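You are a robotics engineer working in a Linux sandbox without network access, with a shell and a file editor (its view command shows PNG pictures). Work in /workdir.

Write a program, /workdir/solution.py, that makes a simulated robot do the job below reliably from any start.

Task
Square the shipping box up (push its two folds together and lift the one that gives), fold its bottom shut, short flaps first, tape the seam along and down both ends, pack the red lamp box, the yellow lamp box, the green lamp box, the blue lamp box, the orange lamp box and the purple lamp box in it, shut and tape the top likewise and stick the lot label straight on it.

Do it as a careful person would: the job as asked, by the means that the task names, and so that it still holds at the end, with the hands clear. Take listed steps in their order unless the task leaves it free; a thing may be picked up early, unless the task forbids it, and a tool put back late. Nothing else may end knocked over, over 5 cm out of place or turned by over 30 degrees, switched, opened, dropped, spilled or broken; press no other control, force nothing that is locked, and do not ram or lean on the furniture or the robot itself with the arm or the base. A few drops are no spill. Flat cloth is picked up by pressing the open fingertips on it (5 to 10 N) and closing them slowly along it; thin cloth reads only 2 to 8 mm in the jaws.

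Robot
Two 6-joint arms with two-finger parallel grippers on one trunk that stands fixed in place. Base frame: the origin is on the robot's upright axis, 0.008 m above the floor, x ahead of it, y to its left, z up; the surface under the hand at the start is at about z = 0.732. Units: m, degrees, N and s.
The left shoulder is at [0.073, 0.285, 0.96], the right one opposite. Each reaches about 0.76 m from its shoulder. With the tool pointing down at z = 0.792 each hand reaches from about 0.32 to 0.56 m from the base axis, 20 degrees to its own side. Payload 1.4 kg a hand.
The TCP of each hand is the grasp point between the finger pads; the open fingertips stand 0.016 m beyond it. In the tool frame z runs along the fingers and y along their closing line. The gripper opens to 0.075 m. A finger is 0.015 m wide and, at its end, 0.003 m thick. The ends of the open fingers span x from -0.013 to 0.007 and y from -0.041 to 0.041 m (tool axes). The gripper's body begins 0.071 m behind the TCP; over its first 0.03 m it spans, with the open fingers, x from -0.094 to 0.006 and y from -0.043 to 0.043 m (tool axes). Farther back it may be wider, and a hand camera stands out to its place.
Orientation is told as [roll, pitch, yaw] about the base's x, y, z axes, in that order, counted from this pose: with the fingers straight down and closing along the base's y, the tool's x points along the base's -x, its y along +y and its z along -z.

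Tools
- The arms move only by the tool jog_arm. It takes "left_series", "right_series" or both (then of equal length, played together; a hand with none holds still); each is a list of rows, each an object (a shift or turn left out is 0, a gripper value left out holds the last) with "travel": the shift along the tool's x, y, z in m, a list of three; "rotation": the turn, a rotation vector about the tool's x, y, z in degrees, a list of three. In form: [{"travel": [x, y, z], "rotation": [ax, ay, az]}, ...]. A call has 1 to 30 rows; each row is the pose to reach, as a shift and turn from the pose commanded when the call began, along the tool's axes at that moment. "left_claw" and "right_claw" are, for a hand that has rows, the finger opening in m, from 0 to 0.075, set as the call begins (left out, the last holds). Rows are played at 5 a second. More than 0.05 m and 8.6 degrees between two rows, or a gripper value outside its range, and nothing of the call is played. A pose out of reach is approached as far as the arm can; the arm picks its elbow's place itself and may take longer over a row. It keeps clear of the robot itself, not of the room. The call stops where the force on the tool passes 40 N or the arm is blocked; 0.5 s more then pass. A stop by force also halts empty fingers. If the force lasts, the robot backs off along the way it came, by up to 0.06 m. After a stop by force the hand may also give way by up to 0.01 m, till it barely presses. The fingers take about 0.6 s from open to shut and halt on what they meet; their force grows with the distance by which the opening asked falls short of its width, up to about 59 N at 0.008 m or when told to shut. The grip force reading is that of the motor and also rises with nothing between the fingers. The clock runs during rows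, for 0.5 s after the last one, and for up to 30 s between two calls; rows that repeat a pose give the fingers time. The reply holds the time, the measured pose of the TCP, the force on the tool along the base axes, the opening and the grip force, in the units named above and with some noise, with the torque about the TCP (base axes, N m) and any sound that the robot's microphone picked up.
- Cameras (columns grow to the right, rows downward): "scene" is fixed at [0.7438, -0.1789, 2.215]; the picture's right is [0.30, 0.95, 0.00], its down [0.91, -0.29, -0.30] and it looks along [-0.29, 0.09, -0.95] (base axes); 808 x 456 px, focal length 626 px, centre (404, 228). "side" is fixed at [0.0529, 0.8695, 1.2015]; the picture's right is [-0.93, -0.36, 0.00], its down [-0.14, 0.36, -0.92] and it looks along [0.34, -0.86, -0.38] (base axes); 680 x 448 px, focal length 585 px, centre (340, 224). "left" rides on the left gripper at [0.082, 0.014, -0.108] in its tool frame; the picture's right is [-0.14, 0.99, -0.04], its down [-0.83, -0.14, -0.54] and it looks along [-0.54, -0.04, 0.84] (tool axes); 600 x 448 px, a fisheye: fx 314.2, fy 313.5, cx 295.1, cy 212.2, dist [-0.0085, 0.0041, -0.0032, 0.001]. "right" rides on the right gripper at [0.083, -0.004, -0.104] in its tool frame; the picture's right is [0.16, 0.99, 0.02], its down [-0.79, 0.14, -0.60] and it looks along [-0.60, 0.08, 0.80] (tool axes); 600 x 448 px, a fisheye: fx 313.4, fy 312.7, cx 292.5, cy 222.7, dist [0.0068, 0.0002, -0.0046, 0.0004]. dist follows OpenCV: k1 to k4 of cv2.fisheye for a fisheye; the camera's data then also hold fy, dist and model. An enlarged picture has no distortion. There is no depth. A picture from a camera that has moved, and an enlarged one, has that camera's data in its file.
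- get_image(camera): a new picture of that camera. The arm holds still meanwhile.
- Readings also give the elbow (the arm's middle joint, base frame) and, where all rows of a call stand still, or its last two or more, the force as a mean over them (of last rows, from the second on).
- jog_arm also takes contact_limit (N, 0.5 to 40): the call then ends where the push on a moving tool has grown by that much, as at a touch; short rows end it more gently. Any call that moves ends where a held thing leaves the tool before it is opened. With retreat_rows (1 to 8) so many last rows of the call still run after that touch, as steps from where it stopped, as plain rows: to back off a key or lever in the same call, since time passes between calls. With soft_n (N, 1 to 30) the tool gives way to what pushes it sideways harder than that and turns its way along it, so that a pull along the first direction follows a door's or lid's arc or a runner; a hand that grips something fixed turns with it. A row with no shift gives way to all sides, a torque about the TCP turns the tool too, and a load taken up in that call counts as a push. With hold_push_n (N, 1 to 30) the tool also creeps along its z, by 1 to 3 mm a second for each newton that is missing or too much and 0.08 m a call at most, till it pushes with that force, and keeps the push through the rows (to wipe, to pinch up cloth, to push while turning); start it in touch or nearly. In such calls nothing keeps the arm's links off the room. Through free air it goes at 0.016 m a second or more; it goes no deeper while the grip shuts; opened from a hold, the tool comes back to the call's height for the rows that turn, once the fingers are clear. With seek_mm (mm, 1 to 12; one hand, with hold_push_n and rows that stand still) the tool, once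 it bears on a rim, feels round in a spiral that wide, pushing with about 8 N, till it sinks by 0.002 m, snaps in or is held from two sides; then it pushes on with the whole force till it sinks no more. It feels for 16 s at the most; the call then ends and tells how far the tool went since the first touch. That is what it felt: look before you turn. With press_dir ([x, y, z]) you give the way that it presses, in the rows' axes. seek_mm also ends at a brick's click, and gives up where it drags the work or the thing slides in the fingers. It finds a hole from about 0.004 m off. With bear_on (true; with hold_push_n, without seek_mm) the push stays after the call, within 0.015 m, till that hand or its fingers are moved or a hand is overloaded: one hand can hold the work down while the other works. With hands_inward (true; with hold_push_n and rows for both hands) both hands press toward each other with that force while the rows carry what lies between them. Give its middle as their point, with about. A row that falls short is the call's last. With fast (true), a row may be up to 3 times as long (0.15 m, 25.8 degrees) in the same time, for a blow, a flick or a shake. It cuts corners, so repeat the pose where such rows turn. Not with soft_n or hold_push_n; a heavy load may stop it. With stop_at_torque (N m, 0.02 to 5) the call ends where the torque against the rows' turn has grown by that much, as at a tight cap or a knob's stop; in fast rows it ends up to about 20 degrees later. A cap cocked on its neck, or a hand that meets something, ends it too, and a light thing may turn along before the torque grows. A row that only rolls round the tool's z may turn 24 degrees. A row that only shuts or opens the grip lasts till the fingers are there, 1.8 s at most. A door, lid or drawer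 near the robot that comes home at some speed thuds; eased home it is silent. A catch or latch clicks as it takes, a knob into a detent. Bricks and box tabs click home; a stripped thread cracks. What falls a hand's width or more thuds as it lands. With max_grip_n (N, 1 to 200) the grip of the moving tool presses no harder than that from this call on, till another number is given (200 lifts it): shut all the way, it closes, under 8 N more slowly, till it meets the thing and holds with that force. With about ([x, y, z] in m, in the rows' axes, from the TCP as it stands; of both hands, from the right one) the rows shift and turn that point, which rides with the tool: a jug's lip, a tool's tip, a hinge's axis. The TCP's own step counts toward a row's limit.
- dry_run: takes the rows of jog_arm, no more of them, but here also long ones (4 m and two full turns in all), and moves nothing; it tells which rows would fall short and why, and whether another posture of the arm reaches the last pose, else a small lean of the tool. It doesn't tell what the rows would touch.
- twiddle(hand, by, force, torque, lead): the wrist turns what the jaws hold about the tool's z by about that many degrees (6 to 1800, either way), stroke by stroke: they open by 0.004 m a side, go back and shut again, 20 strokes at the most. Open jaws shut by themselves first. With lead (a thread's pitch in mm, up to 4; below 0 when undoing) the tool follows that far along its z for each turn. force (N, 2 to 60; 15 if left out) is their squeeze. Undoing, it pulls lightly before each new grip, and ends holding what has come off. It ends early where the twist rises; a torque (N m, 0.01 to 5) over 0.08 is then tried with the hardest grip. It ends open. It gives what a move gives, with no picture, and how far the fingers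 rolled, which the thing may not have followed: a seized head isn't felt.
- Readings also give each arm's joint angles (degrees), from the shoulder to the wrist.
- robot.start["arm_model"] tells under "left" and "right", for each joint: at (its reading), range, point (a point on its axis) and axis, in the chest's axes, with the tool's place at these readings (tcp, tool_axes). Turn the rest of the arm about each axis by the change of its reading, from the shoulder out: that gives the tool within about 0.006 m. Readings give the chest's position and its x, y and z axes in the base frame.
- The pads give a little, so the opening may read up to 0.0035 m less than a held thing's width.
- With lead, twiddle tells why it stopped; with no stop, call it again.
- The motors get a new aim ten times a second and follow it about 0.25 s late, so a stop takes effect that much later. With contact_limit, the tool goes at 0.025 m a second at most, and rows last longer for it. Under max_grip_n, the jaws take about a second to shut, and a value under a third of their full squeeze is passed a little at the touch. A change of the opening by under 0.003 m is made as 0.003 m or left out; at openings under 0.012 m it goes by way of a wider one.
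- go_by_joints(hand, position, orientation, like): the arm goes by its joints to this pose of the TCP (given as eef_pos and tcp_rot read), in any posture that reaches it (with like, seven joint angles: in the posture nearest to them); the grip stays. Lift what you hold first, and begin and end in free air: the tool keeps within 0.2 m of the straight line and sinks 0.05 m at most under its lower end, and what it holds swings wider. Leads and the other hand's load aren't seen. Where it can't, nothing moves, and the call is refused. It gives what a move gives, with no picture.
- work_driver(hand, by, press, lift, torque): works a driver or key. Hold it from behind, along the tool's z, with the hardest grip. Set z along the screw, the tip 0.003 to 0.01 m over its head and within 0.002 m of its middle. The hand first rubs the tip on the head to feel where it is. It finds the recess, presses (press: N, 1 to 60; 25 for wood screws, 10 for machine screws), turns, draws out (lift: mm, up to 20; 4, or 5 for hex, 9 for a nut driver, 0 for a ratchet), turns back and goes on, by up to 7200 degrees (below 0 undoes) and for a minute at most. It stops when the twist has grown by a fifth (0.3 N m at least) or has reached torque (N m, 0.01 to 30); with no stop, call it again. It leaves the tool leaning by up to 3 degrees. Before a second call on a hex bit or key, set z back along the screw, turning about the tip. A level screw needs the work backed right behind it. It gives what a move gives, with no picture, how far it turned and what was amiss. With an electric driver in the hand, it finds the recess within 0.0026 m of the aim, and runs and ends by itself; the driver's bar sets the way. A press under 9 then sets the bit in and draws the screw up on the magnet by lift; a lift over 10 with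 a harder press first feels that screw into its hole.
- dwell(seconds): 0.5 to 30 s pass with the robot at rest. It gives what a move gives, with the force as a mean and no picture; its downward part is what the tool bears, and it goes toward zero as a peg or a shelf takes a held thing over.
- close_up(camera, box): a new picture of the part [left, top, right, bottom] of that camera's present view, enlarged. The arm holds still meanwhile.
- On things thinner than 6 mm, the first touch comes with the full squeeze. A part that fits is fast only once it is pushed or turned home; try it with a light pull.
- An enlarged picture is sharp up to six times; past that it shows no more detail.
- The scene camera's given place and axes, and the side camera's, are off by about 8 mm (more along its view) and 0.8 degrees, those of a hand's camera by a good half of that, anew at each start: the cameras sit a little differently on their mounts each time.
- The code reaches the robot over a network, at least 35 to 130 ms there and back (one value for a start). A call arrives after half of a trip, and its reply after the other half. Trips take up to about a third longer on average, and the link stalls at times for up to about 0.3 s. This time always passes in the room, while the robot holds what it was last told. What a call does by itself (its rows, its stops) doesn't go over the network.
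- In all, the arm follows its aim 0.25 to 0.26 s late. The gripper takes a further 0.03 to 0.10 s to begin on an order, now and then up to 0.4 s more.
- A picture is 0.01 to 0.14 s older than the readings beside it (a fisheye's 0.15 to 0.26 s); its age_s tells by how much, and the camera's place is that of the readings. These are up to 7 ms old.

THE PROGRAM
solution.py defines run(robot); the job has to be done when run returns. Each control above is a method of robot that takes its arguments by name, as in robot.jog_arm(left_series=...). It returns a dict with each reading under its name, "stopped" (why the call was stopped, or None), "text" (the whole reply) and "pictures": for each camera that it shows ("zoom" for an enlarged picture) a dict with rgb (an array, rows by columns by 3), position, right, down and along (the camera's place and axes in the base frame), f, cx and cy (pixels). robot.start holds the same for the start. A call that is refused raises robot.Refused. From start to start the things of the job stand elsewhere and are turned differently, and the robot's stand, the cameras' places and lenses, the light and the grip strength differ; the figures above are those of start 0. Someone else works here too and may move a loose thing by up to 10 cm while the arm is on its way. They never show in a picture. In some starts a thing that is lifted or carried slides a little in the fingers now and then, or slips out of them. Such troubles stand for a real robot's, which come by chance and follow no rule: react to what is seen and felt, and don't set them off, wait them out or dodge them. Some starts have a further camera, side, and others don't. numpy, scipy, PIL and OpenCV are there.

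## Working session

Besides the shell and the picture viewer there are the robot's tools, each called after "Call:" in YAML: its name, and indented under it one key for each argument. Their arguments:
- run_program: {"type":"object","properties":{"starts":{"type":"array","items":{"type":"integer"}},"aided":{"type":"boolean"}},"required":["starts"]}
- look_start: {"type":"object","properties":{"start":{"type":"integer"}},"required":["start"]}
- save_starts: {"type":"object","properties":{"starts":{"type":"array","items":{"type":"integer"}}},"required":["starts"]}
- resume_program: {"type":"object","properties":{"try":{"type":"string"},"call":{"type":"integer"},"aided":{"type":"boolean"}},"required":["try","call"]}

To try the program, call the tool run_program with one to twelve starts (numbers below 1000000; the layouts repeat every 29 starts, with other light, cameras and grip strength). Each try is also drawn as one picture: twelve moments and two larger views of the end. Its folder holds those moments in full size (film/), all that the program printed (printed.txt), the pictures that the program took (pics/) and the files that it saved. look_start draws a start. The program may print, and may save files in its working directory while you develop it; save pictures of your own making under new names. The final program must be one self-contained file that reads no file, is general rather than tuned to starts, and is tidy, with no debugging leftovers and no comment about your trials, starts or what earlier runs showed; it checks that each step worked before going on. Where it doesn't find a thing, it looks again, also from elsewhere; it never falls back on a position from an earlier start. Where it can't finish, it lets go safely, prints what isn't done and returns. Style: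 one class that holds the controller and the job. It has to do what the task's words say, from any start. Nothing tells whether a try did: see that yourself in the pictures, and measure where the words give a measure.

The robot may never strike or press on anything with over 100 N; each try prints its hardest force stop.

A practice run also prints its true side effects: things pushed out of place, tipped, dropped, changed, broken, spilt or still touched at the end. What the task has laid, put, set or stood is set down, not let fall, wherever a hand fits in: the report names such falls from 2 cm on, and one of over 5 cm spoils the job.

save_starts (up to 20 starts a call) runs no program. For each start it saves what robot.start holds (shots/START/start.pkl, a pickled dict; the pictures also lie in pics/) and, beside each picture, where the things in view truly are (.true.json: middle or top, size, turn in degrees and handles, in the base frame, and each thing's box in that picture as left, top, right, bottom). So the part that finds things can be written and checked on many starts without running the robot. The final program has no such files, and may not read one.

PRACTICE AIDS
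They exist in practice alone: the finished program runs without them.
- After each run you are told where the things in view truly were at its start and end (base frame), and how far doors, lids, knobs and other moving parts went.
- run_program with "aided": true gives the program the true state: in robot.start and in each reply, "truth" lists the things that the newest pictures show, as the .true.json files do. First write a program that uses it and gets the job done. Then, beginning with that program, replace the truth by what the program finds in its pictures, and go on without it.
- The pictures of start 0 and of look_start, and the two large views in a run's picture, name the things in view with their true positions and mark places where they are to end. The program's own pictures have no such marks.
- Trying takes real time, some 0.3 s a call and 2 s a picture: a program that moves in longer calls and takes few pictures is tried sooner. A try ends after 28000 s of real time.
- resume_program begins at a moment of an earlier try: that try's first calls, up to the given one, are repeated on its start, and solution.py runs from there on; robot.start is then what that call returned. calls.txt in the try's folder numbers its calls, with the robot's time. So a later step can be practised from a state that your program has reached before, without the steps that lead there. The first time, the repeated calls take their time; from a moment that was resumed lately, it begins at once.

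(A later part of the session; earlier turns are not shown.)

```bash
cd /workdir && cat src/60_flaps.py src/65_tape.py src/90_job.py
```

```text
    # ------------------------------------------------------------------ shutting the flaps

    def on_box(self, goal, place=None):
        """An aim that is given from the middle of the box's rim, in the base frame."""
        place = self.places["box"] if place is None else place
        R = spin(place[2] * Z)
        return Aim(vec(*place[:2], self.table + self.rim) + R @ goal.p, *(R @ part for part in goal[1:]))

    def work(self, ways, step=0.01, turn=6):
        """Like move, for aims on the box."""
        self.move({hand: [self.on_box(goal) for goal in way] for hand, way in ways.items()}, step, turn)

    def fold(self, ways, flaps, highest=0.008, step=0.01):
        """Like work, to fold the flaps to these angles. It tells whether the first hand got down and the box stayed."""
        hand, before = next(iter(ways)), self.places["box"]
        self.work(ways, step, 4)
        self.flaps = flaps
        self.follow_box()
        miss, moved = self.pose(hand).p - self.arms[hand].goal.p, (self.places["box"] - before)[:2]
        P("   miss", hand, (1000 * miss @ spin(self.places["box"][2] * Z)).round())
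        self.short(str(flaps))
        return -0.014 < miss[2] < highest and np.linalg.norm(moved) < 1.7 * highest

    @staticmethod
    def slant(flap, slope, skew):
        """Tool axes with the side of the shut fingers sloping down over a flap, and skewed along its crease."""
        under = -mix(slope, Z, flap.outward)
        R = frame(mix(FINGER_TAPER, mix(skew, mix(slope, flap.outward, -Z), flap.along), under), under)
        return R if R[:, 0] @ flap.along < 0 else R @ spin(180 * Z)

    def on_edge(self, flap, angle, force, up=0):
        """A sloping finger that presses straight down on a flap's edge folds it without pushing the box away."""
        edge = flap.crease + FLAP * mix(angle, Z, -flap.outward) + up * Z
        tip = edge + 0.027 * mix(flap.slope, flap.outward, -Z) + 0.003 * mix(flap.slope, Z, flap.outward)
        return aim(tip, self.slant(flap, flap.slope, flap.skew), -force * mix(10 * (angle < 48), Z, flap.outward), edge)

    def on_face(self, flap, angle, force, slope, skew, up=0):
        tip = flap.crease + 0.054 * mix(angle, Z, -flap.outward) + (BOARD + up) * Z
        return aim(tip, self.slant(flap, slope, skew), -force * Z)

    @staticmethod
    def bar(lean, force, along=0.02, up=0.002, swing=0):
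        """The right fingertips on the back flap. As they lean over, the fingers lie across the front flap too."""
        R, point = spin(-swing * (Y + Z)) @ frame(mix(lean, -Z, Y), -X), vec(along, 0.022, up)
        return aim(point - 0.005 * R[:, 0], R, -force * Z, point)

    def flap_strokes(self):
        """The ways of the hands that shut the flaps."""
        def short(flap):
            steps = (0, 0, 0.04), (0, 0, 0.005), (4, 8), (14, 11.5), (29, 9), (44, 7), (60, 5.5)
            return ([self.on_edge(flap, *step) for step in steps]
                    + [self.on_face(flap, angle, 5, slope, 16) for angle, slope in ((78, 45), (92, 60), (over, 68))])

        def off_short(flap):
            return [self.on_face(flap, *step) for step in ((75, 2, 68, 16), (55, 0, 65, 25), (45, 0, 60, 30, 0.01), (45, 0, 50, 35, 0.06))]

        def wing(angle, tilt, force=0, at=0, off=ZERO):
            R = spin(6 * Z) @ spin(27 * X) @ frame(mix(tilt, -Z, -X), Y)
            point = left.crease + 0.062 * mix(angle, Z, X) + vec(0, (28 - tilt) / 2500, 0.003) + off
            return aim(point + 0.008 * R[:, 0], R, -force * Z, vec(at, *point[1:]))

        right, left = Flap(vec(0.112, 0, -BOARD), X, Y, 25, 32), Flap(vec(-0.112, 0, -BOARD), -X, Y, 25, 32)
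        back, front = Flap(vec(-0.068, 0.077, 0), Y, X, 20, 55), Flap(vec(-0.068, -0.077, 0), -Y, X, 25, 55)
        long = (0, 0, 0.04), (0, 0, 0.005), (5, 10), (15, 15), (30, 13), (47, 11)
        over = 108 if self.rim == ON_FLAPS else 100
        return SimpleNamespace(
            short={"left": short(right), "right": short(left)}, off_short={"left": off_short(right), "right": off_short(left)},
            both=[wing(55, 30, off=0.05 * Z), wing(55, 25, off=0.005 * Z), wing(60, 25, 2, -0.05), wing(80, 25, 3.5, -0.05),
                  wing(90, 28, 4.5, -0.035), wing(92, 34, 5.5, -0.015), wing(92, 39, 6.3, -0.008)],
            off_both=[wing(88, 41, off=vec(*off)) for off in (ZERO, (0.012, -0.012, 0.03), (0.08, -0.035, 0.1))],
            back=[self.on_edge(back, *step) for step in long],
            back_on=[self.on_edge(back, angle, 12) for angle in (50, 55, 62)],
            back_down=[self.on_edge(back, 72, 13), self.on_face(back, 85, 12, 30, 52), self.on_face(back, 92, 12, 45, 48)],
            off_back=[self.on_face(back, 90, 0, 48, 48), self.on_face(back, 80, 0, 45, 50, 0.02), self.on_edge(back, 20, 0, 0.05)],
            hold=[self.bar(38, 0, 0.04, 0.1), self.bar(29, 0, up=0.04), self.bar(25, 0, up=0.004), self.bar(25, 11)],
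            front=[self.on_edge(front, *step) for step in (*long, (65, 10))]
            + [self.on_face(front, 80, 9, 42, 52), self.on_face(front, 92, 9, 55, 48)],
            bar=[self.bar(lean, 11) for lean in (35, 50, 65, 80)],
            off_front=[self.on_face(front, angle, 0, 55, 48, up) for angle, up in ((90, 0), (80, 0.02), (80, 0.1))])

    def crease_short_flap(self, hand, strokes):
        """Folds the short flap that lies across from a hand in so far that it springs only part way back."""
        self.approach("box", lambda place: {hand: self.on_box(strokes.short[hand][0], place)})
        folded = self.fold({hand: strokes.short[hand]}, (0, 56, 0, 56 * (hand == "right")))
        self.work({hand: strokes.off_short[hand]}, 0.015)
        return folded

    def hold_short_flaps(self, strokes):
        """Lays the side of the right hand across both short flaps."""
        self.approach("box", lambda place: {"right": self.on_box(strokes.both[0], place)})
        if self.fold({"right": strokes.both}, (0, 90, 0, 90)):
            return True
        self.work({"right": strokes.both[2::-1]})
        self.flaps = 0, 56, 0, 56
        return False

    def shut_flaps(self):
        """Folds the short flaps in and the long ones over them. The right hand stays on to hold these down."""
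        strokes = self.flap_strokes()
        self.insist(partial(self.crease_short_flap, "left", strokes), "the right flap doesn't fold")
        self.stand_back("left")
        self.insist(partial(self.crease_short_flap, "right", strokes), "the left flap doesn't fold")
        self.insist(partial(self.hold_short_flaps, strokes), "the short flaps don't stay down")
        self.travel("left", self.on_box(strokes.back[0]), 0)
        self.expect(self.fold({"left": strokes.back}, (0, 90, 40, 90), 0.02), "the back flap doesn't fold")
        self.work({"left": strokes.back_on, "right": strokes.off_both}, 0.015)
        self.expect(self.fold({"left": strokes.back_down}, (0, 90, 90, 90), 0.02, 0.008), "the back flap doesn't go down")
        self.travel("right", self.on_box(strokes.hold[0]), 0.02)
        self.work({"right": strokes.hold}, 0.012)
        self.work({"left": strokes.off_back}, 0.015)
        self.follow_box()
        self.travel("left", self.on_box(strokes.front[0]))
        self.expect(self.fold({"left": strokes.front}, (90, 90, 90, 90), 0.014), "the front flap doesn't fold")
        self.work({"right": strokes.bar}, 0.015)
        self.work({"left": strokes.off_front, "right": [self.bar(80, 17)] * 3}, 0.015)

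    # ------------------------------------------------------------------ taping

    def tape_strokes(self, hold):
        """The ways of the gun's roller: up the right wall, along the seam, down the left wall, and away to cut."""
        def roller(along, up, lean, force=ZERO, across=0):
            R, point = frame(-Y, mix(lean, X, Z)), vec(along, across, up)
            return aim(point + R @ (hold.p - ROLLER), R @ hold.R, force, point)

        def astride(out, up, force=ZERO):
            inward = mix(45, -Z, -X)
            return aim(vec(LENGTH / 2 + BOARD + out, 0, up) + 0.015 * inward, frame(mix(28, inward, Y), X - Z) @ spin(180 * Z), force)

        def lifted(lean, *off):
            return shifted(self.bar(lean, 0, 0.01, 0.016, 16), vec(*off))

        held, steeper = self.bar(80, 19, swing=13), 6 * (self.rim == ON_BOTTOM)
        return SimpleNamespace(
            across=[roller(-0.2, 0.07, 35), roller(0.15, 0.07, 32), roller(0.15, 0, 22)],
            start=[roller(0.145, -0.025, 14), roller(0.138, -0.044, 14), roller(0.126, -0.044, 14)],
            up=[roller(0.126, up, 14, -7.5 * X) for up in (-0.044, -0.058, -0.008)],
            onto=[roller(0.127, 0.004, 15), roller(0.118, 0.027, 16), roller(0.092, 0.025, 11), roller(0.09, 0.013, 10)],
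            press=[roller(0.09, 0.013, 10, -10 * Z)] * 2,
            along=[roller(along, 0.013, lean, -8 * Z) for along, lean in ((0.08, 18), (0.06, 22), (0.02, 28), (-0.09, 28))]
            + [roller(-0.09, 0.013, 42, -8 * Z)],
            over=[roller(-0.1, 0.013, 45, -7 * Z), roller(-0.106, 0.016, 48), roller(-0.131, 0.014, 50),
                  roller(-0.131, -0.028, 52)],
            down=[roller(-0.126, up, 52, 7.5 * X - pull * Z) for up, pull in ((-0.026, 0), (-0.014, 0), (-0.024, 1.5), (-0.06, 1.5))],
            off=[roller(-0.126, -0.06, 52), roller(-0.145, -0.055, 45), roller(-0.16, -0.055, 25)],
            cut=[roller(along, -0.06, 40, across=0.03) for along in (-0.18, -0.2, -0.22, -0.24)],
            hold=[held], back_top=held._replace(force=held.force + 5 * X),
            give_way=[self.bar(82, 0, swing=16), lifted(84, 0, 0, 0), lifted(84 - steeper, -0.01, -0.115, 0),
                      lifted(84 - 2 * steeper, 0.017, -0.124, -0.04)],
            hold_end=[astride(0.025, 0.03), astride(-0.001, 0.004), astride(-0.001, 0, -X - 10 * Z)],
            back_end=astride(-0.001, 0, -7 * X - 12 * Z))

    def taping_ease(self, place, hold):
        """Like ease, for the left hand's reach to both ends and for the right arm's distance from it and from the trunk."""
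        def commanded(hand, goal):
            arm, q = self.arms[hand], self.posture(hand, goal)[0]
            return self.balls(hand, q + self.give(hand, q, goal) - arm.offsets, 0.02, False) - (*arm.shift, 0)

        strokes = self.tape_strokes(hold)
        holding, aside, *aims = (self.on_box(goal, place) for goal in (
            strokes.hold[0], strokes.give_way[-1], strokes.start[1], *strokes.up[1:], strokes.press[0], strokes.down[-1]))
        room = min(self.room("left", goal) for goal in aims[1:])
        if room < -6:
            return room
        holder = commanded("right", holding)
        gaps = [ball_gap(commanded("left", goal), holder) for goal in aims[:4]]
        gaps.append(block_gap(commanded("right", aside)[8:], self.obstacles["robot"][0]) + 0.008)
        return min(1, (room + 3) / 12, (min(gaps) - 0.018) / 0.018)

    def work_place(self):
        """Where the box can best be shut and taped."""
        def score(numbers):
            place = vec(*numbers, 90)
            lane = rod(*(self.on_box(aim(vec(along, 0, -0.06), DOWN), place).p for along in (-0.25, 0.16)), 0.03)
            free = min(1, self.gap(wire(self.standing_box(place)[::3]), apart) / 0.03, self.on_map(self.inland, place) / 0.02 - 4,
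                       self.gap(lane, (*apart, "gun")) / 0.005)
            rooms = vec(*(self.room(hand, self.on_box(goal, place)) for hand, goal in hardest))
            taping = min(max(self.taping_ease(place + drift, hold) for hold in self.gun_holds(True))
                         for drift in ((-0.005, -0.008, 4, 0), (-0.013, 0, -2, 0)))
            return 2 * free + np.minimum(rooms / 8, 1).sum() + 2 * taping - np.abs(numbers - (0.435, 0.05, -72)) @ (2, 2, 0.005)

        strokes, apart = self.flap_strokes(), ("carton", "box", "table")
        hardest = [("right", goal) for goal in (strokes.short["right"][-1], *strokes.both[2::4], strokes.hold[-1])]
        hardest += [("left", goal) for goal in (*strokes.short["left"][2::6], strokes.front[3])]
        return vec(*self.choose(score, [(0.41, 0.5), (-0.05, 0.14), (-88, -60)], 10, 6), 90)

    def unroll(self, ways):
        """Like work. It tells how often tape was heard to come off the roll, and 0 if it was heard to part."""
        before = len(self.heard)
        self.work(ways, 0.006)
        return self.heard[before:].count("rip") * ("snap" not in self.heard[before:])

    def roller_miss(self):
        """How far the roller stands from its aim, along the box's axes."""
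        arm, pose = self.arms["left"], self.pose("left")
        return (pose.p - arm.goal.p + (pose.R - arm.goal.R) @ arm.load.point) @ spin(self.places["box"][2] * Z)

    def aligned_strokes(self):
        """The strokes for the present hold, shifted across the seam by what the scene camera sees the roll stand off."""
        def shape(shift):
            return [roll + shift @ spin(self.places["box"][2] * Z).T]

        hold, pose = self.present_hold(), self.pose("left")
        rim = HUB + 0.0545 * mix(np.arange(0, 360, 15)[:, None], X, Y)
        roll = pose.p + (np.vstack([rim - 0.024 * Z, rim + 0.024 * Z]) - hold.p) @ hold.R @ pose.R.T
        view = self.look("scene", self.patch(roll.mean(0), 0.12, 0.12, 0.12).reshape(-1, 3))
        view.watched = "left"
        shift, met = self.fit([view], [self.only_hue(view, "yellow")], shape, ZERO, (0.008, 0.008, 0.002), (24, 12, 5))
        P("   roll", (1000 * shift).round(1), round(met, 2))
        return self.tape_strokes(shifted(hold, 1.4 * shift[1] * (met > 0.3) * Z))

    def roll_on_wall(self, way, backing):
        """Presses the roller on while the right hand backs the box, and rolls it along the wall where that is felt to be.

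        It tells whether the tape was heard to stick well down the wall.
        """
        def eased(goal, share):
            return {"left": [Aim(*goal[:2], share * goal.force, share * goal.moment)],
                    "right": [backing._replace(force=backing.force * (share, 1, 1))]}

        def height():
            pose = self.pose("left")
            return (pose.p + pose.R @ self.arms["left"].load.point)[2] - self.table - self.rim

        for share in (0.3, 0.65, 1):
            self.work(eased(way[0], share))
        P("   press", (1000 * self.roller_miss()).round(), (1000 * (self.pose("right").p - self.arms["right"].goal.p) @ spin(self.places["box"][2] * Z)).round(), self.heard.count("rip"))
        place, stuck = self.places["box"], False
        felt = vec(*self.roller_miss()[0] * mix(place[2], X, Y), 0)
        self.note("box", place + felt)
        for goal in self.between({"left": way}, 0.0105, 6, {"left": way[0]})["left"]:
            before = height()
            if self.unroll(eased(goal, 1)) and (before + height()) / 2 < -0.028:
                stuck = True
        for share in (0.5, 0):
            self.work(eased(way[-1], share))
        self.note("box", place + felt / 2)
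        return stuck

    def tape_right_end(self):
        """Starts the tape on the right wall and rolls it over the edge. It tells whether the tape stuck all the way."""
        strokes = self.aligned_strokes()
        self.work({"left": strokes.start})
        if self.roll_on_wall(strokes.up, strokes.back_top):
            if self.unroll({"left": strokes.onto + strokes.press}) and self.roller_miss()[2] > -0.012:
                return strokes
            self.work({"left": strokes.onto[:1:-1]})
        self.work({"left": [shifted(strokes.across[1], 0.04 * Z), strokes.across[2]]}, 0.015)
        self.follow_box()
        return None

    def tape_left_end(self):
        """Rolls the tape from the seam's end down the left wall. It tells whether the tape stuck."""
        strokes = self.aligned_strokes()
        self.work({"left": strokes.over})
        if self.roll_on_wall(strokes.down, strokes.back_end):
            return True
        self.work({"left": [strokes.off[1], *strokes.over[:0:-1], shifted(strokes.along[-1], 0.01 * (X + Z)), strokes.along[-1]]})
        return False

    def tape(self):
        """Tapes the seam and both ends while the right hand holds the box."""
        def ease(hold):
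            return 3 * self.taping_ease(self.places["box"], hold) + max(0, self.gun_ease(self.places["gun"], hold))

        self.stand_back("left")
        self.follow_box()
        hold = max(self.gun_holds(True), key=ease)
        P("   taping ease", self.taping_ease(self.places["box"], hold), hold.R[2, 2])
        if self.gun_ease(self.places["gun"], hold) < 0.5:
            self.shift_gun(self.parking_place(hold))
        strokes = self.tape_strokes(hold)
        self.work({"right": strokes.hold})
        self.follow_box()
        self.take_gun(hold)
        self.travel("left", self.on_box(strokes.across[0]))
        self.work({"left": strokes.across}, 0.03)
        strokes = self.insist(self.tape_right_end, "the tape doesn't stick on the right end")
        self.work({"right": strokes.give_way}, 0.015)
        self.expect(self.unroll({"left": strokes.along}) > 3, "the tape doesn't stick on the seam")
        self.follow_box()
        self.travel("right", self.on_box(strokes.hold_end[0]), 0.035)
        self.work({"right": strokes.hold_end})
        self.insist(self.tape_left_end, "the tape doesn't stick on the left end")
        cuts = self.heard.count("snap")
        self.work({"left": strokes.off})
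        for goal in strokes.cut:
            if self.heard.count("snap") == cuts:
                self.work({"left": [goal]})
        self.expect(self.heard.count("snap") > cuts, "the tape isn't cut")
        self.work({"right": strokes.hold_end[::-1]})
        self.stand_back("right")
        self.set_down("left", self.places["gun"], 0.05)
        self.peek_ends()

    # ------------------------------------------------------------------ the job

    def steps(self):
        return [("find the things", self.survey),
                ("lay the tape gun ready", lambda: self.shift_gun(self.parking_place())),
                ("square the box up", partial(self.insist, self.square_up, "the carton doesn't open")),
                ("stand it on its head", self.stand_up),
                ("fold its bottom shut", self.shut_flaps),
                ("tape its bottom", self.tape),
                ("turn it over", self.turn_over),
                *((f"pack the {title(name)}", partial(self.pack, name, slot)) for name, slot in zip(HUES, SLOTS)),
                ("slide the box back", lambda: self.slide_box(self.work_place())),
                ("fold its top shut", self.shut_flaps),
                ("tape its top", self.tape),
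                ("put the tape gun back", self.put_gun_back),
                ("stick the label on", self.stick_label)]

    def let_go(self, hand):
        """Sets down what a hand bears, or draws it off what it touches, and folds the arm away."""
        arm = self.arms[hand]
        if arm.load:
            self.set_down(hand, self.places[arm.load.name], min(OPEN, self.opening(hand) + 0.02))
        else:
            self.move({hand: [self.pose(hand)]})
            self.grip(hand, 0.03)
            self.move({hand: [shifted(arm.goal, 0.05 * Z - 0.03 * arm.goal.R[:, 2])]})
        self.stand_back(hand)

    def run(self):
        steps = self.steps()
        try:
            while steps:
                steps[0][1]()
                del steps[0]
        except (RuntimeError, InterruptedError, self.robot.Refused) as trouble:
            print(f"Stopped, as {trouble}. Not done: {', '.join(what for what, _ in steps)}.")
            for hand in HANDS:
                with suppress(RuntimeError, InterruptedError, self.robot.Refused):
                    self.let_go(hand)
```

```bash
cd /workdir && cat tools/out.sh; ls runs | tail -12; bash tools/out.sh 110_start3 200 | tail -60
```

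```text
#!/bin/bash
# out.sh [run prefix] : compact log of the last run(s)
cd /workdir; p=${1:-$(ls runs | tail -1 | cut -c1-3)}
for r in runs/$p*; do echo "## $r"; grep -v '^  File\|^    [ ~^a-z]\|done:\|reach (travel)' $r/out.txt | sed 's/ T: [^)]*\] -\?[0-9.]* / /; s/  */ /g' | cut -c1-${2:-150}; done
106_start9
107_start9
108_start9
109_start9
110_start1
110_start10
110_start11
110_start12
110_start3
110_start4
110_start5
110_start8

== [328] t=642.6 s12
 box [ 0.433 0.041 -60.86 92.529 1.11 1.309 -0.032 1.379] 1.01
 miss 0.004427742186815631
 packed purple [ 0.0004 -0.0015]

== [344] t=667.7 s13
 box [ 0.433 0.041 -60.826 92.307 1.276 1.414 0.196 1.351] 0.99
 apart 0.22810906394662595
 box [ 0.455 0.045 -70.568 93.242 1.217 3.325 0.748 -0.024] 1.0

== [354] t=713.3 s14
 box [ 0.455 0.045 -70.489 93.934 1.389 2.906 0.219 -0.427] 0.98
 box [ 0.454 0.047 -70.232 93.906 1.049 55.979 -0.01 0.231] 0.95
 miss left [ 6. -6. -1.]
 [358] (0, 56, 0, 0) 90 in [0.453, 0.051, 0.741] th [87.4, 92.6] bb=90 bt=0 ft=0 rb=89 rt=98
 box [ 0.453 0.049 -70.625 92.568 -0.026 56.092 -0.131 0.001] 0.95
 box [ 0.453 0.048 -70.755 92.823 0.368 56.257 -0.359 55.992] 0.96
 miss right [-6. 1. 0.]
 [364] (0, 56, 0, 56) 90 in [0.453, 0.05, 0.741] th [87.4, 92.6] bt=0 fb=90 ft=0 lb=89 lt=97
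 box [ 0.453 0.047 -70.652 92.919 0.396 56.155 -0.089 55.974] 1.01
 box [ 0.458 0.034 -68.459 93.398 -0.448 90.05 -0.003 90. ] 1.02
 miss right [-10. -8. 1.]
 [369] (0, 90, 0, 90) 90 in [0.457, 0.038, 0.741] th [87.4, 92.6] bt=0 ft=0 lb=89 lt=84 rt=94
 AGAIN: the short flaps don't stay down
 box [ 0.46 0.024 -68.985 93.35 -0.384 56.147 -0.038 56. ] 0.98
 box [ 0.469 0.009 -66.594 93.632 -1.01 90.018 0.041 90. ] 0.95
 miss right [-7. -6. 0.]
 [374] (0, 90, 0, 90) 90 in [0.468, 0.013, 0.741] th [87.4, 92.6] bt=-1 ft=0 lb=89 lt=85 rt=94
 AGAIN: the short flaps don't stay down
 box [ 0.47 0.001 -66.923 93.006 -1.077 56.099 0.168 55.986] 0.93
 box [ 0.476 -0.009 -65.238 93.155 -1.055 89.982 0.216 90. ] 0.92
 miss right [-11. -8. 0.]
 [379] (0, 90, 0, 90) 90 in [0.475, -0.006, 0.741] th [87.4, 92.6] bt=-1 ft=0 lb=89 lt=85 rt=96
 box [ 0.476 -0.009 -64.826 91.583 -2.531 89.944 40.599 90. ] 1.06
 miss left [-2. -4. -3.]
 [382] (0, 90, 40, 90) 90 in [0.476, -0.008, 0.741] th [88.5, 91.5] bt=-3 ft=46 lb=89 lt=88 rt=96
 box [ 0.479 -0.02 -60.197 91.309 -1.401 89.718 90. 90. ] 0.99
 miss left [-7. 6. -3.]
 [385] (0, 90, 90, 90) 90 in [0.479, -0.019, 0.741] th [88.5] bt=-1 fb=90 ft=90 lb=89 lt=90 rt=90
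 box [ 0.479 -0.02 -60.013 91.394 -0.891 89.713 90. 90. ] 1.14
 box [ 0.479 -0.02 -60.189 91.25 89.81 89.718 90. 90. ] 1.14
 miss left [ -6. -15. -1.]
 [392] (90, 90, 90, 90) 90 in [0.479, -0.019, 0.741] th [88.5, 88.5] bt=90 ft=90 lt=90 rt=90

== [394] t=804.8 s15
 box [ 0.479 -0.02 -60.149 91.895 89.82 90.005 90. 90. ] 0.96
 taping ease -39.44061882540471 -0.9781476007338056
 box [ 0.479 -0.02 -60.172 92.04 89.785 90.08 90. 90. ] 0.95
[408] !! the left forearm leant on something, up to 7 N
[408] reach -29.8 left [ 53. 68. 13. 57. 165. 66.]
 seat [-0.0004 0. 0. 0.1799 -0.5907 -0.1231] 0.76
 roll [ 2.3 12.3 -1. ] 0.61
[412] !! left hand out of reach, approached as far as the arm can: row 1 (row 1: the arm would meet the other arm; short by 0.006 m and 1.0 degrees)
[412] !! the left forearm leant on something, up to 7 N
ABORT work
RuntimeError: a move was cut short: out of reach


== [413] t=832.9 end
```

```bash
cd /workdir && cat src/50_gun.py src/70_turn.py src/75_pack.py
```

```text
    # ------------------------------------------------------------------ taking things up and setting them down

    def choose(self, score, bounds, rounds=15, crowd=8):
        """The numbers within these bounds that score best."""
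        return differential_evolution(lambda numbers: -score(numbers), bounds, strategy="randtobest1bin", maxiter=rounds, tol=1e-3,
                                      popsize=crowd, seed=self.random, polish=False).x

    def take(self, name, hand, best_hold, claw, force, width):
        """Takes a thing up, after a last look from close by. A hold is the hand's pose in the thing's frame."""
        for _ in range(3):
            place = self.approach(name, lambda place: {hand: self.grasp(name, place, best_hold(), 0.08)}, claw, True)
            hold = best_hold()
            self.move({hand: [self.grasp(name, place, hold, up) for up in (0.05, 0)]})
            self.grip(hand, 0, force)
            if abs(self.opening(hand) - width) < 0.007:
                self.bear(name, hand, hold)
                self.move({hand: [self.grasp(name, place, hold, 0.04)]})
                return hold
            self.grip(hand, claw)
            self.move({hand: [self.grasp(name, place, hold, 0.08)]})
        raise RuntimeError(f"the {hand} hand gets no hold of the {title(name)}")

    def grasp(self, name, place, hold, up=0):
        """The aim of a hand that has this hold on a thing at a place on the table, or above it."""
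        p, R = {"gun": self.lying_gun, "label": self.label_block}.get(name, self.lamp_block)(place)[:2]
        return aim(p + R @ hold.p + up * Z, R @ hold.R)

    def bear(self, name, hand, hold):
        """From now on the thing moves with the hand, and so do its centre of weight and its working point."""
        weight, points = (GUN_WEIGHT, vec(GUN_CENTRE, ROLLER)) if name == "gun" else (LAMP_WEIGHT, vec(ZERO, ZERO))
        p, R = self.grasp(name, self.places[name], hold)[:2]
        balls = wire(self.obstacles.pop(name))
        balls[:, :3] = (balls[:, :3] - p) @ R
        centre, point = (points - hold.p) @ hold.R
        self.arms[hand].load = SimpleNamespace(name=name, weight=weight, centre=centre, point=point, balls=balls, hold=hold)

    @staticmethod
    def slid(faces, slide):
        """Points of the held gun after a shift and a turn about the finger pads."""
        return [(face + TIP * Z) @ spin(slide[3:]).T - TIP * Z + slide[:3] for face in faces]

    def seat(self, view, spreads):
        """How far the left hand's camera sees the gun slid in the fingers."""
        load, (p, R, _, _) = self.arms["left"].load, self.pose_at("left", view.q)
        likeness = cv2.morphologyEx(self.only_hue(view, "blue"), cv2.MORPH_CLOSE, np.ones((9, 9)))
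        slide, met = self.fit([view], [likeness], lambda slide: [p + face @ R.T for face in self.slid(load.faces, slide)],
                              load.slide, spreads, (48, 24, 12, 5))
        P("   seat", slide, round(met, 2)) if spreads[0] < .01 else 0
        return slide if met > 0.4 else load.slide

    def present_hold(self):
        """The hold on the gun, which may have slid in the fingers."""
        load = self.arms["left"].load
        load.slide = self.seat(self.look("left"), (0.003, 0.0005, 0.0003, 0.5, 5, 1.5)) * (1, 0, 1, 0, 1, 0)
        R = load.first_hold.R @ spin(-load.slide[3:])
        load.hold = aim(load.first_hold.p - R @ self.slid([ZERO], load.slide)[0], R)
        load.centre, load.point = (vec(GUN_CENTRE, ROLLER) - load.hold.p) @ R
        return load.hold

    def release(self, hand, claw):
        """Lets go of a thing that has been lowered onto something. It tells how much too high the hand stands."""
        arm = self.arms[hand]
        miss = (self.pose(hand).p - arm.goal.p)[2]
        arm.load, arm.goal = None, shifted(arm.goal, max(0, miss - 0.003) * Z)
        self.move({hand: [arm.goal]})
        self.grip(hand, claw)
        return miss

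    def set_down(self, hand, place, claw):
        """Lowers what a hand bears till it stands at a place on the table, and lets go."""
        load = self.arms[hand].load
        self.travel(hand, self.grasp(load.name, place, load.hold, 0.04))
        hold = self.present_hold() if load.name == "gun" else load.hold
        self.move({hand: [self.grasp(load.name, place, hold, up) for up in (0.012, 0.008, 0.004, -0.001)]}, 0.01)
        self.note(load.name, place)
        self.release(hand, claw)
        self.move({hand: [self.grasp(load.name, place, hold, 0.08)]})

    @staticmethod
    def gun_holds(for_taping):
        """Poses of the hand on the handle, in the gun's frame. For taping, its camera is on the roller's side."""
        axes = [spin(-lean * Y) @ frame(-Z, -Y if for_taping else Y) for lean in (27, 22, 32, 17, 38, 12, 44)]
        return [aim(vec(-0.0265, 0, -0.004) + TIP * R[:, 2], R) for R in axes]

    def gun_ease(self, place, hold):
        return self.ease("left", [self.grasp("gun", place, hold, up) for up in (0, 0.08)], ("gun", "arm"), 0.05)

    def take_gun(self, hold):
        """Takes the gun up, and notes how the hand's camera sees it sit in the fingers."""
        self.take("gun", "left", lambda: hold, 0.05, 200, 0.021)
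        load, view = self.arms["left"].load, self.look("left")
        load.faces, load.first_hold, load.slide = self.gun_faces(-hold.p @ hold.R, hold.R.T), hold, np.zeros(6)
        for _ in range(3):
            load.faces = self.slid(load.faces, self.seat(view, (0.01, 0.005, 0.01, 3, 5, 3)))

    def shift_gun(self, place):
        self.take_gun(max(self.gun_holds(False),
                          key=lambda hold: min(self.gun_ease(end, hold) for end in (self.places["gun"], place))))
        self.set_down("left", place, 0.05)

    def parking_place(self, needed=None):
        """A place beside the work where the gun can be taken with the hold needed, or for taping if that can be had."""
        def place_of(numbers):
            radius, azimuth, turn = numbers
            return vec(*(self.arms["left"].base + radius * mix(azimuth, X, Y))[:2], azimuth + turn)

        def score(numbers):
            place = place_of(numbers)
            p, R = self.lying_gun(place)
            balls = wire(self.gun_blocks(p, R))
            footing = self.on_map(self.inland, p + vec(ZERO, HUB, ROLLER) @ R.T) - (0.01, 0.06, 0.02)
            free = min(1, footing.min() / 0.01, self.gap(balls, ("gun", "table")) / 0.01 - 1)
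            aside = 4 * min(0.55, balls[:, 1].min() - lamps) - 0.3 * np.linalg.norm(place[:2] - self.places["gun"][:2])
            if free < 0:
                return free + aside - 9
            plain = max(min(self.gun_ease(place, hold), start) for hold, start in holds)
            taping = self.gun_ease(place, needed or self.gun_holds(True)[1])
            return free + aside + (min(plain, taping) if needed else plain + 0.2 * max(taping, -1))

        lamps = max(self.places[name][1] for name in HUES)
        holds = [(hold, self.gun_ease(self.places["gun"], hold)) for hold in self.gun_holds(False)]
        turns = [(-107, -62), (62, 107)] + [(-40, 40)] * (not needed)
        return place_of(max((self.choose(score, [(0.3, 0.6), azimuths, turn], 12, 8)
                             for azimuths in ((-15, 20), (20, 55)) for turn in turns), key=score))

    def put_gun_back(self):
        """Lays the gun where it was found. If the box stands in the way, that is slid aside."""
        spot = self.gun_blocks(*self.lying_gun(self.home))
        if min(block_gap(wire(spot), block) for block in self.obstacles["box"]) < 0.04:
            self.obstacles["spot"] = spot
            aside = self.packing_place()
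            del self.obstacles["spot"]
            self.slide_box(aside)
        self.shift_gun(self.home)
        self.stand_back("left")
        miss = self.locate("gun", "left") - self.home
        P("   gun home", miss)
        self.expect(np.linalg.norm(miss[:2]) < 0.03 and abs(wrap(miss[2])) < 15, "the tape gun doesn't lie in its place")

    # ------------------------------------------------------------------ turning the box over and sliding it

    def end_aims(self, place, across, up, squeeze=0, out=0, down=0):
        """Aims with the shut fingertips against the two end walls, at a point across the box and up from the table."""
        u, a, toward = mix(place[2], X, Y), mix(place[2], Y, -X), mix((place[2] - 90) / 2, X, Y)
        point, ahead = vec(*place[:2], self.table + up) + across * a, mix(75, np.cross(Z, toward), -Z)
        return {hand: aim(point - side * (LENGTH / 2 + 0.007 + out) * u,
                          frame(mix(48, side * toward, ahead), -toward) @ spin(-25 * side * Z), side * squeeze * u - down * Z)
                for hand, side in SIDE.items()}

    def clasp_box(self, across, up, squeeze):
        place = self.approach("box", lambda place: self.end_aims(place, across, up + 0.02, out=0.03))
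        self.move_both([self.end_aims(place, across, up, out=out) for out in (0.012, 0)])
        self.move_both([self.end_aims(place, across, up, share * squeeze) for share in (0.3, 0.6, 1)])
        apart = np.linalg.norm(self.pose("left").p - self.pose("right").p)
        P("   apart", apart)
        self.expect(abs(apart - LENGTH - 0.012) < 0.015, "the hands get no hold of the box")
        return place

    def leave_box_at(self, end, place, across, up):
        """Slides the clasped box from its place to another, and lets go."""
        self.move_both([self.end_aims(step, across, up, 7, down=0.7) for step in np.linspace(place, end, 4)], 0.008, 3)
        self.move_both([self.end_aims(end, across, up, 4), self.end_aims(end, across, up),
                        self.end_aims(end, across, up, out=0.015), self.end_aims(end, across, up + 0.02, out=0.035)])
        self.note("box", end)
        for hand in HANDS:
            self.stand_back(hand)
        self.locate("box", "left")

    def slide_box(self, end):
        self.leave_box_at(end, self.clasp_box(0, 0.085, 7), 0, 0.085)

    def turn_over(self):
        """Lifts the box below its middle, so that it swings over between the fingertips, and rolls it onto its bottom."""
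        across, up = 0.03, ON_FLAPS / 2
        place = self.clasp_box(-across, up, 12)
        self.move_both([self.end_aims(place, *point, 12) for point in ((-0.015, 0.12), (0, 0.14), (0, 0.165))], 0.006)
        self.peek("lifted")
        edge, radius = -WIDTH / 2 - BOARD, np.hypot(WIDTH / 2 + BOARD + across, up)
        arc = [vec(edge, 0) + radius * mix(angle, X, Y)[:2] for angle in (80, 70, 60, 50)]
        self.move_both([self.end_aims(place, arc[0][0], 0.165, 12)])
        self.peek("back")
        self.move_both([self.end_aims(place, *point, 12) for point in (*arc, (across, up))], 0.006)
        self.peek("set")
        self.rim, self.flaps = ON_BOTTOM, (0, 0, 0, 0)
        self.things_moved()
        self.leave_box_at(self.packing_place(), place, across, up)

    # ------------------------------------------------------------------ packing

    @staticmethod
    def lamp_holds(height, leans):
        """Poses of the hand on the upper end of a lamp box, in its frame."""
        axes = [spin(yaw * Z) @ spin(lean * Y) @ DOWN for lean in leans for yaw in range(0, 360, 90)]
        return [aim((0.078 - height / 2 - 0.012 * np.hypot(*R[:2, 2])) * Z + TIP * R[:, 2], R) for R in axes]

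    def lamp_ease(self, name, place, hold):
        return self.ease("right", [self.grasp(name, place, hold, up) for up in (0, 0.08)], (name,), place[3] + 0.016)

    def best_lamp_hold(self, name):
        """An upright hold if one can be had; of equal ones, that which is nearest to the hand's pose."""
        def score(hold):
            turn = np.linalg.norm(unspin(self.grasp(name, place, hold).R @ self.pose("right").R.T))
            return self.lamp_ease(name, place, hold) + 0.45 * (hold.R[2, 2] < -0.99) - 0.3 * hold.R[2, 2] - turn / 2000
        place = self.places[name]
        return max(self.lamp_holds(place[4], (45, -45, 55, -55) if place[5] else (0, 15, -15, 30, -30, 45, -45)), key=score)

    def handy_place(self, name, hold):
        """A place where a lamp box can be set down with this hold and taken again with an upright one."""
        def score(numbers):
            place = vec(*numbers, *self.places[name][3:5], 0)
            free = min(1, self.on_map(self.inland, place) / 0.02 - 2.5, self.gap(wire([self.lamp_block(place)]), ("table",)) / 0.03)
            if free < 0.5:
                return free - 9
            upright = max(self.lamp_ease(name, place, other) for other in self.lamp_holds(place[4], [0]))
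            return free + min(upright, self.lamp_ease(name, place, hold)) - np.linalg.norm((place - self.places[name])[:2])
        return vec(*self.choose(score, [(0.3, 0.56), (-0.55, -0.1), (-180, 180)], 5, 12), *self.places[name][3:5], 0)

    @staticmethod
    def way_in(slot, hold, height):
        """Aims that lower a lamp box into its slot. In the far row it leans, which leaves the fingers room."""
        along, across = slot
        far, camera = across > 0, 180 * (along < 0)
        steps = [(0.035, 0.21, 20), (0.03, 0.15, 13), (0.025, 0.1, 8), (0.035, 0.03, 8), (across, 0.004, 8)] if far else \
                [(across + 0.01, 0.21, 20), (across + 0.005, 0.15, 13), (across, 0.1, 4), (across, 0.03, 0), (across, 0.001, 0)]
        turn, floor = spin(90 * round((camera - heading(hold.R[:, 0])) / 90) * Z), BOARD * (1 + bool(along)) - ON_BOTTOM
        return [aim(vec(along, a, floor + up) + spin(lean * X) @ turn @ (hold.p + height / 2 * Z), spin(lean * X) @ turn @ hold.R)
                for a, up, lean in steps]

    def packing_place(self):
        """Where the right hand reaches all the slots, with room round the lamp boxes."""
        def score(numbers):
            place = vec(*numbers, 90)
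            free = min(1, self.gap(wire(self.standing_box(place)[::3]), ("box", "table")) / 0.07, self.on_map(self.inland, place) / 0.02 - 4.5)
            room = min(self.room("right", self.on_box(goal, place)) for goal in aims)
            sliding = self.ease_of_both([self.end_aims(place, 0.015, 0.09, out=out) for out in (0, 0.035)], ["box"])
            return 2 * free + min(1, room / 8) + sliding - np.abs(place - self.places["box"]) @ (1, 1, 0.002, 0)
        hold = self.lamp_holds(LAMP_HEIGHT, [0])[0]
        aims = [goal for slot in SLOTS for goal in self.way_in(slot, hold, LAMP_HEIGHT)[:3]]
        return vec(*self.choose(score, [(0.37, 0.5), (-0.14, 0.06), (-75, -42)], 10, 6), 90)

    def pack(self, name, slot):
        """Stands a lamp box in its slot. One that can't be taken upright is first brought to where it can."""
        for _ in range(3):
            side, height = self.locate(name, "right")[3:5]
            hold = self.take(name, "right", partial(self.best_lamp_hold, name), side + 0.016, 12, side)
            if hold.R[2, 2] < -0.99:
                break
            self.set_down("right", self.handy_place(name, hold), side + 0.016)
        self.expect(self.arms["right"].load, "the hand gets no upright hold")
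        way = self.way_in(slot, hold, height)
        self.travel("right", self.on_box(way[0]))
        self.follow_box()
        self.work({"right": way[:3]}, 0.02)
        self.work({"right": way[3:]}, 0.012)
        P("   miss", self.release("right", side + 0.01))
        above = shifted(way[1], 0.02 * Z - 1.3 * slot[0] * X)
        self.work({"right": [shifted(way[-1], 0.03 * Z), *way[2:0:-1], above]}, 0.02)
        guess = vec(*self.on_box(aim(vec(*slot, 0), DOWN)).p[:2], 0, side, height + 1.5 * BOARD, 0)
        seen = self.spot_lamp(name, self.look("right"), guess, 0.03)
        P("   packed", name, None if seen is None else (seen - guess)[:2] @ spin(self.places["box"][2] * Z)[:2, :2])
```

```bash
cd /workdir && for n in 1 4 8 10 12; do echo == $n; grep -v '^  File\|^    [ ~^a-z]\|done:\|reach (travel)' runs/110_start$n/out.txt | sed -n '/s14/,$p' | grep -v '^ *box' | sed 's/  */ /g; s/th \[[^]]*\]//' | cut -c1-110 | head -24; done
```

```text
== 1
== [399] t=785.4 s14
 miss left [ 7. -6. 1.]
 [403] (0, 56, 0, 0) T: [0.515, 0.078, 0.795] -70.0 90 in [0.443, 0.052, 0.746]  bb=90 bt=0 ft=0 rb=89 rt=97
 miss right [-9. -1. 1.]
 [409] (0, 56, 0, 56) T: [0.514, 0.078, 0.795] -70.0 90 in [0.443, 0.051, 0.746]  bt=0 fb=90 ft=0 lb=89 lt=100
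 miss right [-9. -7. 2.]
 [414] (0, 90, 0, 90) T: [0.519, 0.068, 0.795] -67.0 90 in [0.448, 0.038, 0.746]  bt=-2 ft=0 lb=89 lt=88 rt=96
 AGAIN: the short flaps don't stay down
 miss right [-8. -7. 1.]
 [419] (0, 90, 0, 90) T: [0.525, 0.05, 0.795] -66.0 90 in [0.455, 0.018, 0.746]  bt=-1 ft=0 lb=89 lt=89 rt=97
 AGAIN: the short flaps don't stay down
 miss right [-4. -4. -2.]
 [424] (0, 90, 0, 90) T: [0.529, 0.039, 0.795] -65.0 90 in [0.459, 0.006, 0.746]  bt=-1 ft=0 lb=89 lt=93 rt=10
 miss left [-2. -4. -2.]
 [427] (0, 90, 40, 90) T: [0.529, 0.039, 0.795] -65.0 90 in [0.459, 0.006, 0.746]  bt=-4 ft=45 lb=89 lt=94 rt=
 miss left [-8. 6. -3.]
 [430] (0, 90, 90, 90) T: [0.526, 0.039, 0.795] -59.0 90 in [0.461, -0.001, 0.746]  bt=-1 fb=90 ft=90 lb=89 lt
 miss left [ -5. -15. 1.]
 [437] (90, 90, 90, 90) T: [0.526, 0.039, 0.795] -59.0 90 in [0.461, -0.001, 0.746]  bt=90 ft=90 lt=90 rt=90

== [439] t=879.6 s15
 taping ease -32.435154775480626 -0.9781476007338056
[453] !! the left forearm leant on something, up to 10 N
[453] reach -21.3 left [ 56. 66. 13. 63. 167. 73.]
== 4
== [437] t=842.1 s14
 miss left [10. -3. 3.]
 [441] (0, 56, 0, 0) T: [0.511, 0.059, 0.803] -74.0 90 in [0.438, 0.038, 0.753]  bb=90 bt=0 ft=0 rb=89 rt=98
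 miss right [-9. -2. 3.]
 [447] (0, 56, 0, 56) T: [0.511, 0.059, 0.803] -74.0 90 in [0.437, 0.038, 0.753]  bb=90 bt=0 ft=0 lb=89 lt=98
 miss right [-8. -5. 4.]
 [452] (0, 90, 0, 90) T: [0.514, 0.047, 0.803] -71.0 90 in [0.441, 0.023, 0.753]  bt=-2 ft=0 lb=89 lt=84 rt=94
 miss left [-2. 8. 12.]
 [455] (0, 90, 40, 90) T: [0.515, 0.045, 0.803] -71.0 90 in [0.442, 0.02, 0.753]  bt=-2 ft=32 lb=89 lt=86 rt=9
 miss left [-8. 10. -1.]
 [458] (0, 90, 90, 90) T: [0.51, 0.052, 0.803] -63.0 90 in [0.442, 0.017, 0.753]  bt=-1 fb=90 ft=90 lb=89 lt=8
 miss left [ -4. -16. 2.]
 [465] (90, 90, 90, 90) T: [0.51, 0.052, 0.803] -63.0 90 in [0.442, 0.017, 0.753]  bt=90 ft=90 lt=90 rt=90

== [467] t=921.9 s15
 taping ease -2.0187846044552895 -0.9781476007338056
[481] !! the left forearm leant on something, up to 9 N
[482] !! the left forearm leant on something, up to 6 N
 seat [-0.0002 -0.0001 -0. 0.0612 -0.3943 -0.0305] 0.74
 roll [-2.8 2.6 -0.4] 0.76
[485] !! left hand out of reach, approached as far as the arm can: row 4 (row 4: the arm would meet the other 
[485] !! the left forearm leant on something, up to 8 N
[486] !! the left forearm leant on something, up to 8 N
ABORT work
== 8
== [373] t=736.0 s14
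 miss left [ 8. -4. 0.]
 [377] (0, 56, 0, 0) T: [0.519, 0.071, 0.805] -71.0 90 in [0.446, 0.046, 0.755]  bb=90 bt=0 ft=0 rb=89 rt=97
 miss right [-7. -0. -1.]
 [383] (0, 56, 0, 56) T: [0.519, 0.071, 0.805] -71.0 90 in [0.446, 0.046, 0.755]  bt=0 fb=90 ft=0 lb=89 lt=96
 miss right [-7. -7. -0.]
 [388] (0, 90, 0, 90) T: [0.524, 0.061, 0.805] -69.0 90 in [0.452, 0.033, 0.755]  bt=-2 ft=0 lb=89 lt=83 rt=93
 AGAIN: the short flaps don't stay down
 miss right [-7. -7. -1.]
 [393] (0, 90, 0, 90) T: [0.531, 0.04, 0.805] -68.0 90 in [0.46, 0.011, 0.755]  bt=-1 ft=0 lb=89 lt=84 rt=93
 AGAIN: the short flaps don't stay down
 miss right [-9. -7. -2.]
 [398] (0, 90, 0, 90) T: [0.537, 0.024, 0.805] -67.0 90 in [0.467, -0.007, 0.755]  bt=-1 ft=0 lb=89 lt=84 rt=9
 miss left [-0. -4. -0.]
 [401] (0, 90, 40, 90) T: [0.538, 0.021, 0.805] -66.0 90 in [0.468, -0.01, 0.755]  bt=-1 ft=44 lb=89 lt=87 rt=
 miss left [-8. 8. -1.]
 [404] (0, 90, 90, 90) T: [0.541, 0.018, 0.805] -60.0 90 in [0.474, -0.02, 0.755]  bt=-1 fb=90 ft=90 lb=89 lt=
 miss left [ -6. -16. -0.]
 [411] (90, 90, 90, 90) T: [0.541, 0.018, 0.805] -60.0 90 in [0.474, -0.02, 0.755]  bt=90 ft=90 lt=90 rt=90

== [413] t=827.4 s15
 taping ease -36.014842905337744 -0.9781476007338056
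[427] !! the left forearm leant on something, up to 5 N
[427] reach -26.2 left [ 54. 66. 14. 58. 163. 68.]
== 10
== [382] t=757.2 s14
 miss left [ 6. -6. -1.]
 [386] (0, 56, 0, 0) T: [0.525, 0.076, 0.79] -73.0 90 in [0.451, 0.054, 0.74]  bb=90 bt=0 ft=0 rb=89 rt=96
 miss right [-9. -2. 0.]
 [392] (0, 56, 0, 56) T: [0.525, 0.075, 0.79] -73.0 90 in [0.452, 0.053, 0.74]  bb=90 bt=0 ft=0 lb=89 lt=100
 miss right [-8. -5. 3.]
 [397] (0, 90, 0, 90) T: [0.528, 0.064, 0.79] -71.0 90 in [0.456, 0.039, 0.74]  bt=-2 ft=0 lb=89 lt=85 rt=95
 AGAIN: the short flaps don't stay down
 miss right [-9. -6. 2.]
 [402] (0, 90, 0, 90) T: [0.532, 0.045, 0.79] -69.0 90 in [0.46, 0.018, 0.74]  bt=-3 ft=0 lb=89 lt=86 rt=96
 miss left [-2. -3. -1.]
 [405] (0, 90, 40, 90) T: [0.532, 0.044, 0.79] -69.0 90 in [0.46, 0.016, 0.74]  bt=-4 ft=43 lb=89 lt=88 rt=96
 miss left [-5. 2. -4.]
 [408] (0, 90, 90, 90) T: [0.53, 0.038, 0.79] -63.0 90 in [0.461, 0.003, 0.74]  bt=-1 fb=90 ft=90 lb=89 lt=90 
 miss left [ -7. -16. -3.]
 [415] (90, 90, 90, 90) T: [0.53, 0.038, 0.79] -63.0 90 in [0.461, 0.003, 0.74]  bt=90 ft=90 lt=90 rt=90

== [417] t=841.4 s15
 taping ease -18.966968815637255 -0.9781476007338056
[431] !! the left forearm leant on something, up to 8 N
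[432] !! the left forearm leant on something, up to 5 N
 seat [ 0. 0.0001 0. 0.0282 -0.8538 -0.3073] 0.76
 roll [ 6.8 2.3 -0.1] 0.57
[435] !! left hand out of reach, approached as far as the arm can: row 3 (row 3: the arm would meet the other 
== 12
== [359] t=744.6 s14
 miss left [ 5. -6. 0.]
 [363] (0, 56, 0, 0) T: [0.515, 0.084, 0.791] -70.0 90 in [0.443, 0.057, 0.741]  bb=90 bt=-1 ft=0 rb=89 rt=96
 miss right [-5. 1. -1.]
 [369] (0, 56, 0, 56) T: [0.515, 0.084, 0.791] -70.0 90 in [0.443, 0.058, 0.741]  bb=90 bt=-1 ft=0 lb=89 lt=99
 miss right [-7. -3. 1.]
 [374] (0, 90, 0, 90) T: [0.519, 0.071, 0.791] -67.0 90 in [0.448, 0.042, 0.741]  bt=-3 ft=0 lb=89 lt=84 rt=94
 AGAIN: the short flaps don't stay down
 miss right [-8. -4. 1.]
 [379] (0, 90, 0, 90) T: [0.521, 0.052, 0.791] -65.0 90 in [0.452, 0.019, 0.741]  bt=-3 ft=0 lb=89 lt=85 rt=95
 AGAIN: the short flaps don't stay down
 miss right [-2. 1. -3.]
 [384] (0, 90, 0, 90) T: [0.522, 0.043, 0.791] -65.0 90 in [0.452, 0.011, 0.741]  bt=-1 ft=0 lb=89 lt=91 rt=10
 miss left [-2. -5. -4.]
 [387] (0, 90, 40, 90) T: [0.522, 0.043, 0.791] -65.0 90 in [0.452, 0.011, 0.741]  bt=-6 ft=45 lb=89 lt=91 rt=
 miss left [-10. 4. -4.]
 [390] (0, 90, 90, 90) T: [0.513, 0.044, 0.791] -59.0 90 in [0.447, 0.004, 0.741]  bt=-1 fb=90 ft=90 lb=89 lt=
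 miss left [ -6. -16. -1.]
 [397] (90, 90, 90, 90) T: [0.513, 0.044, 0.791] -59.0 90 in [0.447, 0.004, 0.741]  bt=90 ft=90 lt=90 rt=90

== [399] t=842.9 s15
 taping ease -29.12367248403642 -0.9781476007338056
 seat [-0.0018 0. 0. -0.0676 -1.2494 -0.42 ] 0.81
[428] !! the left forearm leant on something, up to 10 N
```

```bash
cd /workdir && cat /tmp/c7.py; ./py /tmp/c7.py 110 | cut -c1-260
```

```text
from off import *
for run in sys.argv[1:]:
  for d in sorted(glob.glob(f'/workdir/runs/{run}*')):
    S=pickle.load(open(d+'/log.pkl','rb'))['states']; last=None; out=[]; tags={v:k for k,v in S.items() if isinstance(k,str)}
    for n in sorted(k for k in S if isinstance(k,int)):
        st=pickle.loads(zlib.decompress(S[n])); p=st['places'].get('box')
        if p is not None and (last is None or abs((p-last)*(1000,1000,2,0)).max()>3): out.append('%d:%d,%d,%d'%(n,*np.round(p[:3]*(1000,1000,1)))); last=p
        if n in tags and p is not None: out.append(tags[n].upper())
    print(d[-10:],*out)
110_start1 130:433,24,-80 131:434,28,-80 S4 140:434,33,-80 142:434,29,-80 147:436,25,-80 153:428,20,-78 S5 164:432,21,-78 166:436,22,-78 183:433,38,-78 193:435,30,-78 198:436,22,-79 S6 249:444,-14,-66 251:441,-14,-70 S7 S8 277:446,-12,-70 S9 308:451,-9,-70 S10
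10_start10 130:436,39,-75 131:428,47,-74 S4 136:432,50,-75 140:432,55,-75 147:434,50,-75 153:421,43,-73 S5 164:425,44,-73 181:430,45,-73 198:425,63,-73 208:428,54,-73 213:429,46,-73 222:428,49,-73 S6 259:391,15,-58 261:385,11,-58 S7 S8 287:390,13,-58 S9 303:39
10_start11 133:449,18,-78 134:450,29,-78 S4 139:443,77,-78 142:438,122,-77 146:431,185,-78 149:428,229,-76 153:426,291,-78 END
10_start12 133:418,56,-69 134:420,61,-69 S4 143:417,67,-69 148:422,64,-71 150:422,59,-70 156:408,54,-68 S5 167:412,54,-68 169:415,56,-68 186:410,71,-68 196:413,63,-68 202:414,56,-68 S6 248:412,46,-57 250:400,42,-59 S7 S8 S9 S10 S11 327:402,41,-61 S12 S13 357:4
110_start3 129:434,45,-69 130:429,47,-70 S4 135:427,50,-70 139:426,55,-70 144:432,49,-71 146:432,46,-71 152:426,38,-70 S5 182:423,51,-69 192:426,45,-69 198:427,39,-69 S6 245:426,35,-55 247:421,30,-58 S7 S8 273:426,34,-59 S9 289:430,37,-59 S10 305:433,41,-61 S1
110_start4 132:419,25,-77 133:425,33,-78 S4 136:422,33,-77 138:427,36,-80 144:432,27,-79 149:433,20,-79 155:420,16,-77 159:426,17,-78 S5 185:426,33,-77 195:427,26,-77 200:427,22,-77 S6 249:434,-100,-70 251:427,-100,-70 S7 S8 312:421,-87,-68 S9 328:425,-84,-69 
110_start5 133:439,21,-78 134:443,24,-77 S4 143:441,31,-78 148:446,21,-78 150:447,17,-78 156:440,11,-75 S5 167:444,12,-75 169:449,14,-75 END
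110_start8 129:437,22,-74 130:429,33,-74 S4 139:427,37,-74 141:428,33,-74 144:434,25,-75 146:434,21,-75 152:432,16,-72 S5 182:430,27,-72 192:431,22,-72 197:434,17,-72 206:435,13,-72 S6 237:433,17,-72 248:408,-4,-64 250:403,-4,-66 S7 S8 276:409,-1,-66 S9 292:41/tmp/c7.py:6: DeprecationWarning: Pickle, copy, and deepcopy support will be removed from itertools in Python 3.14.
  st=pickle.loads(zlib.decompress(S[n])); p=st['places'].get('box')
```

```bash
cd /workdir && ls runs/110_start4 runs/110_start4/film; ls runs/110_start4/pics | tail -8; grep -c "leant" runs/09[3-6]*/out.txt runs/10*/out.txt | grep -v ":0"; grep -n "leant" runs/110_start4/out.txt | head
```

```text
runs/110_start4:
calls.txt
film
film.png
log.pkl
out.txt
pics
printed.txt
solution.py

runs/110_start4/film:
00_0s.png
01_30s.png
02_58s.png
03_98s.png
04_137s.png
05_199s.png
06_281s.png
07_401s.png
08_499s.png
09_686s.png
10_821s.png
11_952s.png
523_left.json
523_left.png
528_left.json
528_left.png
532_left.json
532_left.png
533_zoom.json
533_zoom.png
160:[481] !! the left forearm leant on something, up to 9 N
161:[482] !! the left forearm leant on something, up to 6 N
165:[485] !! the left forearm leant on something, up to 8 N
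166:[486] !! the left forearm leant on something, up to 8 N
```

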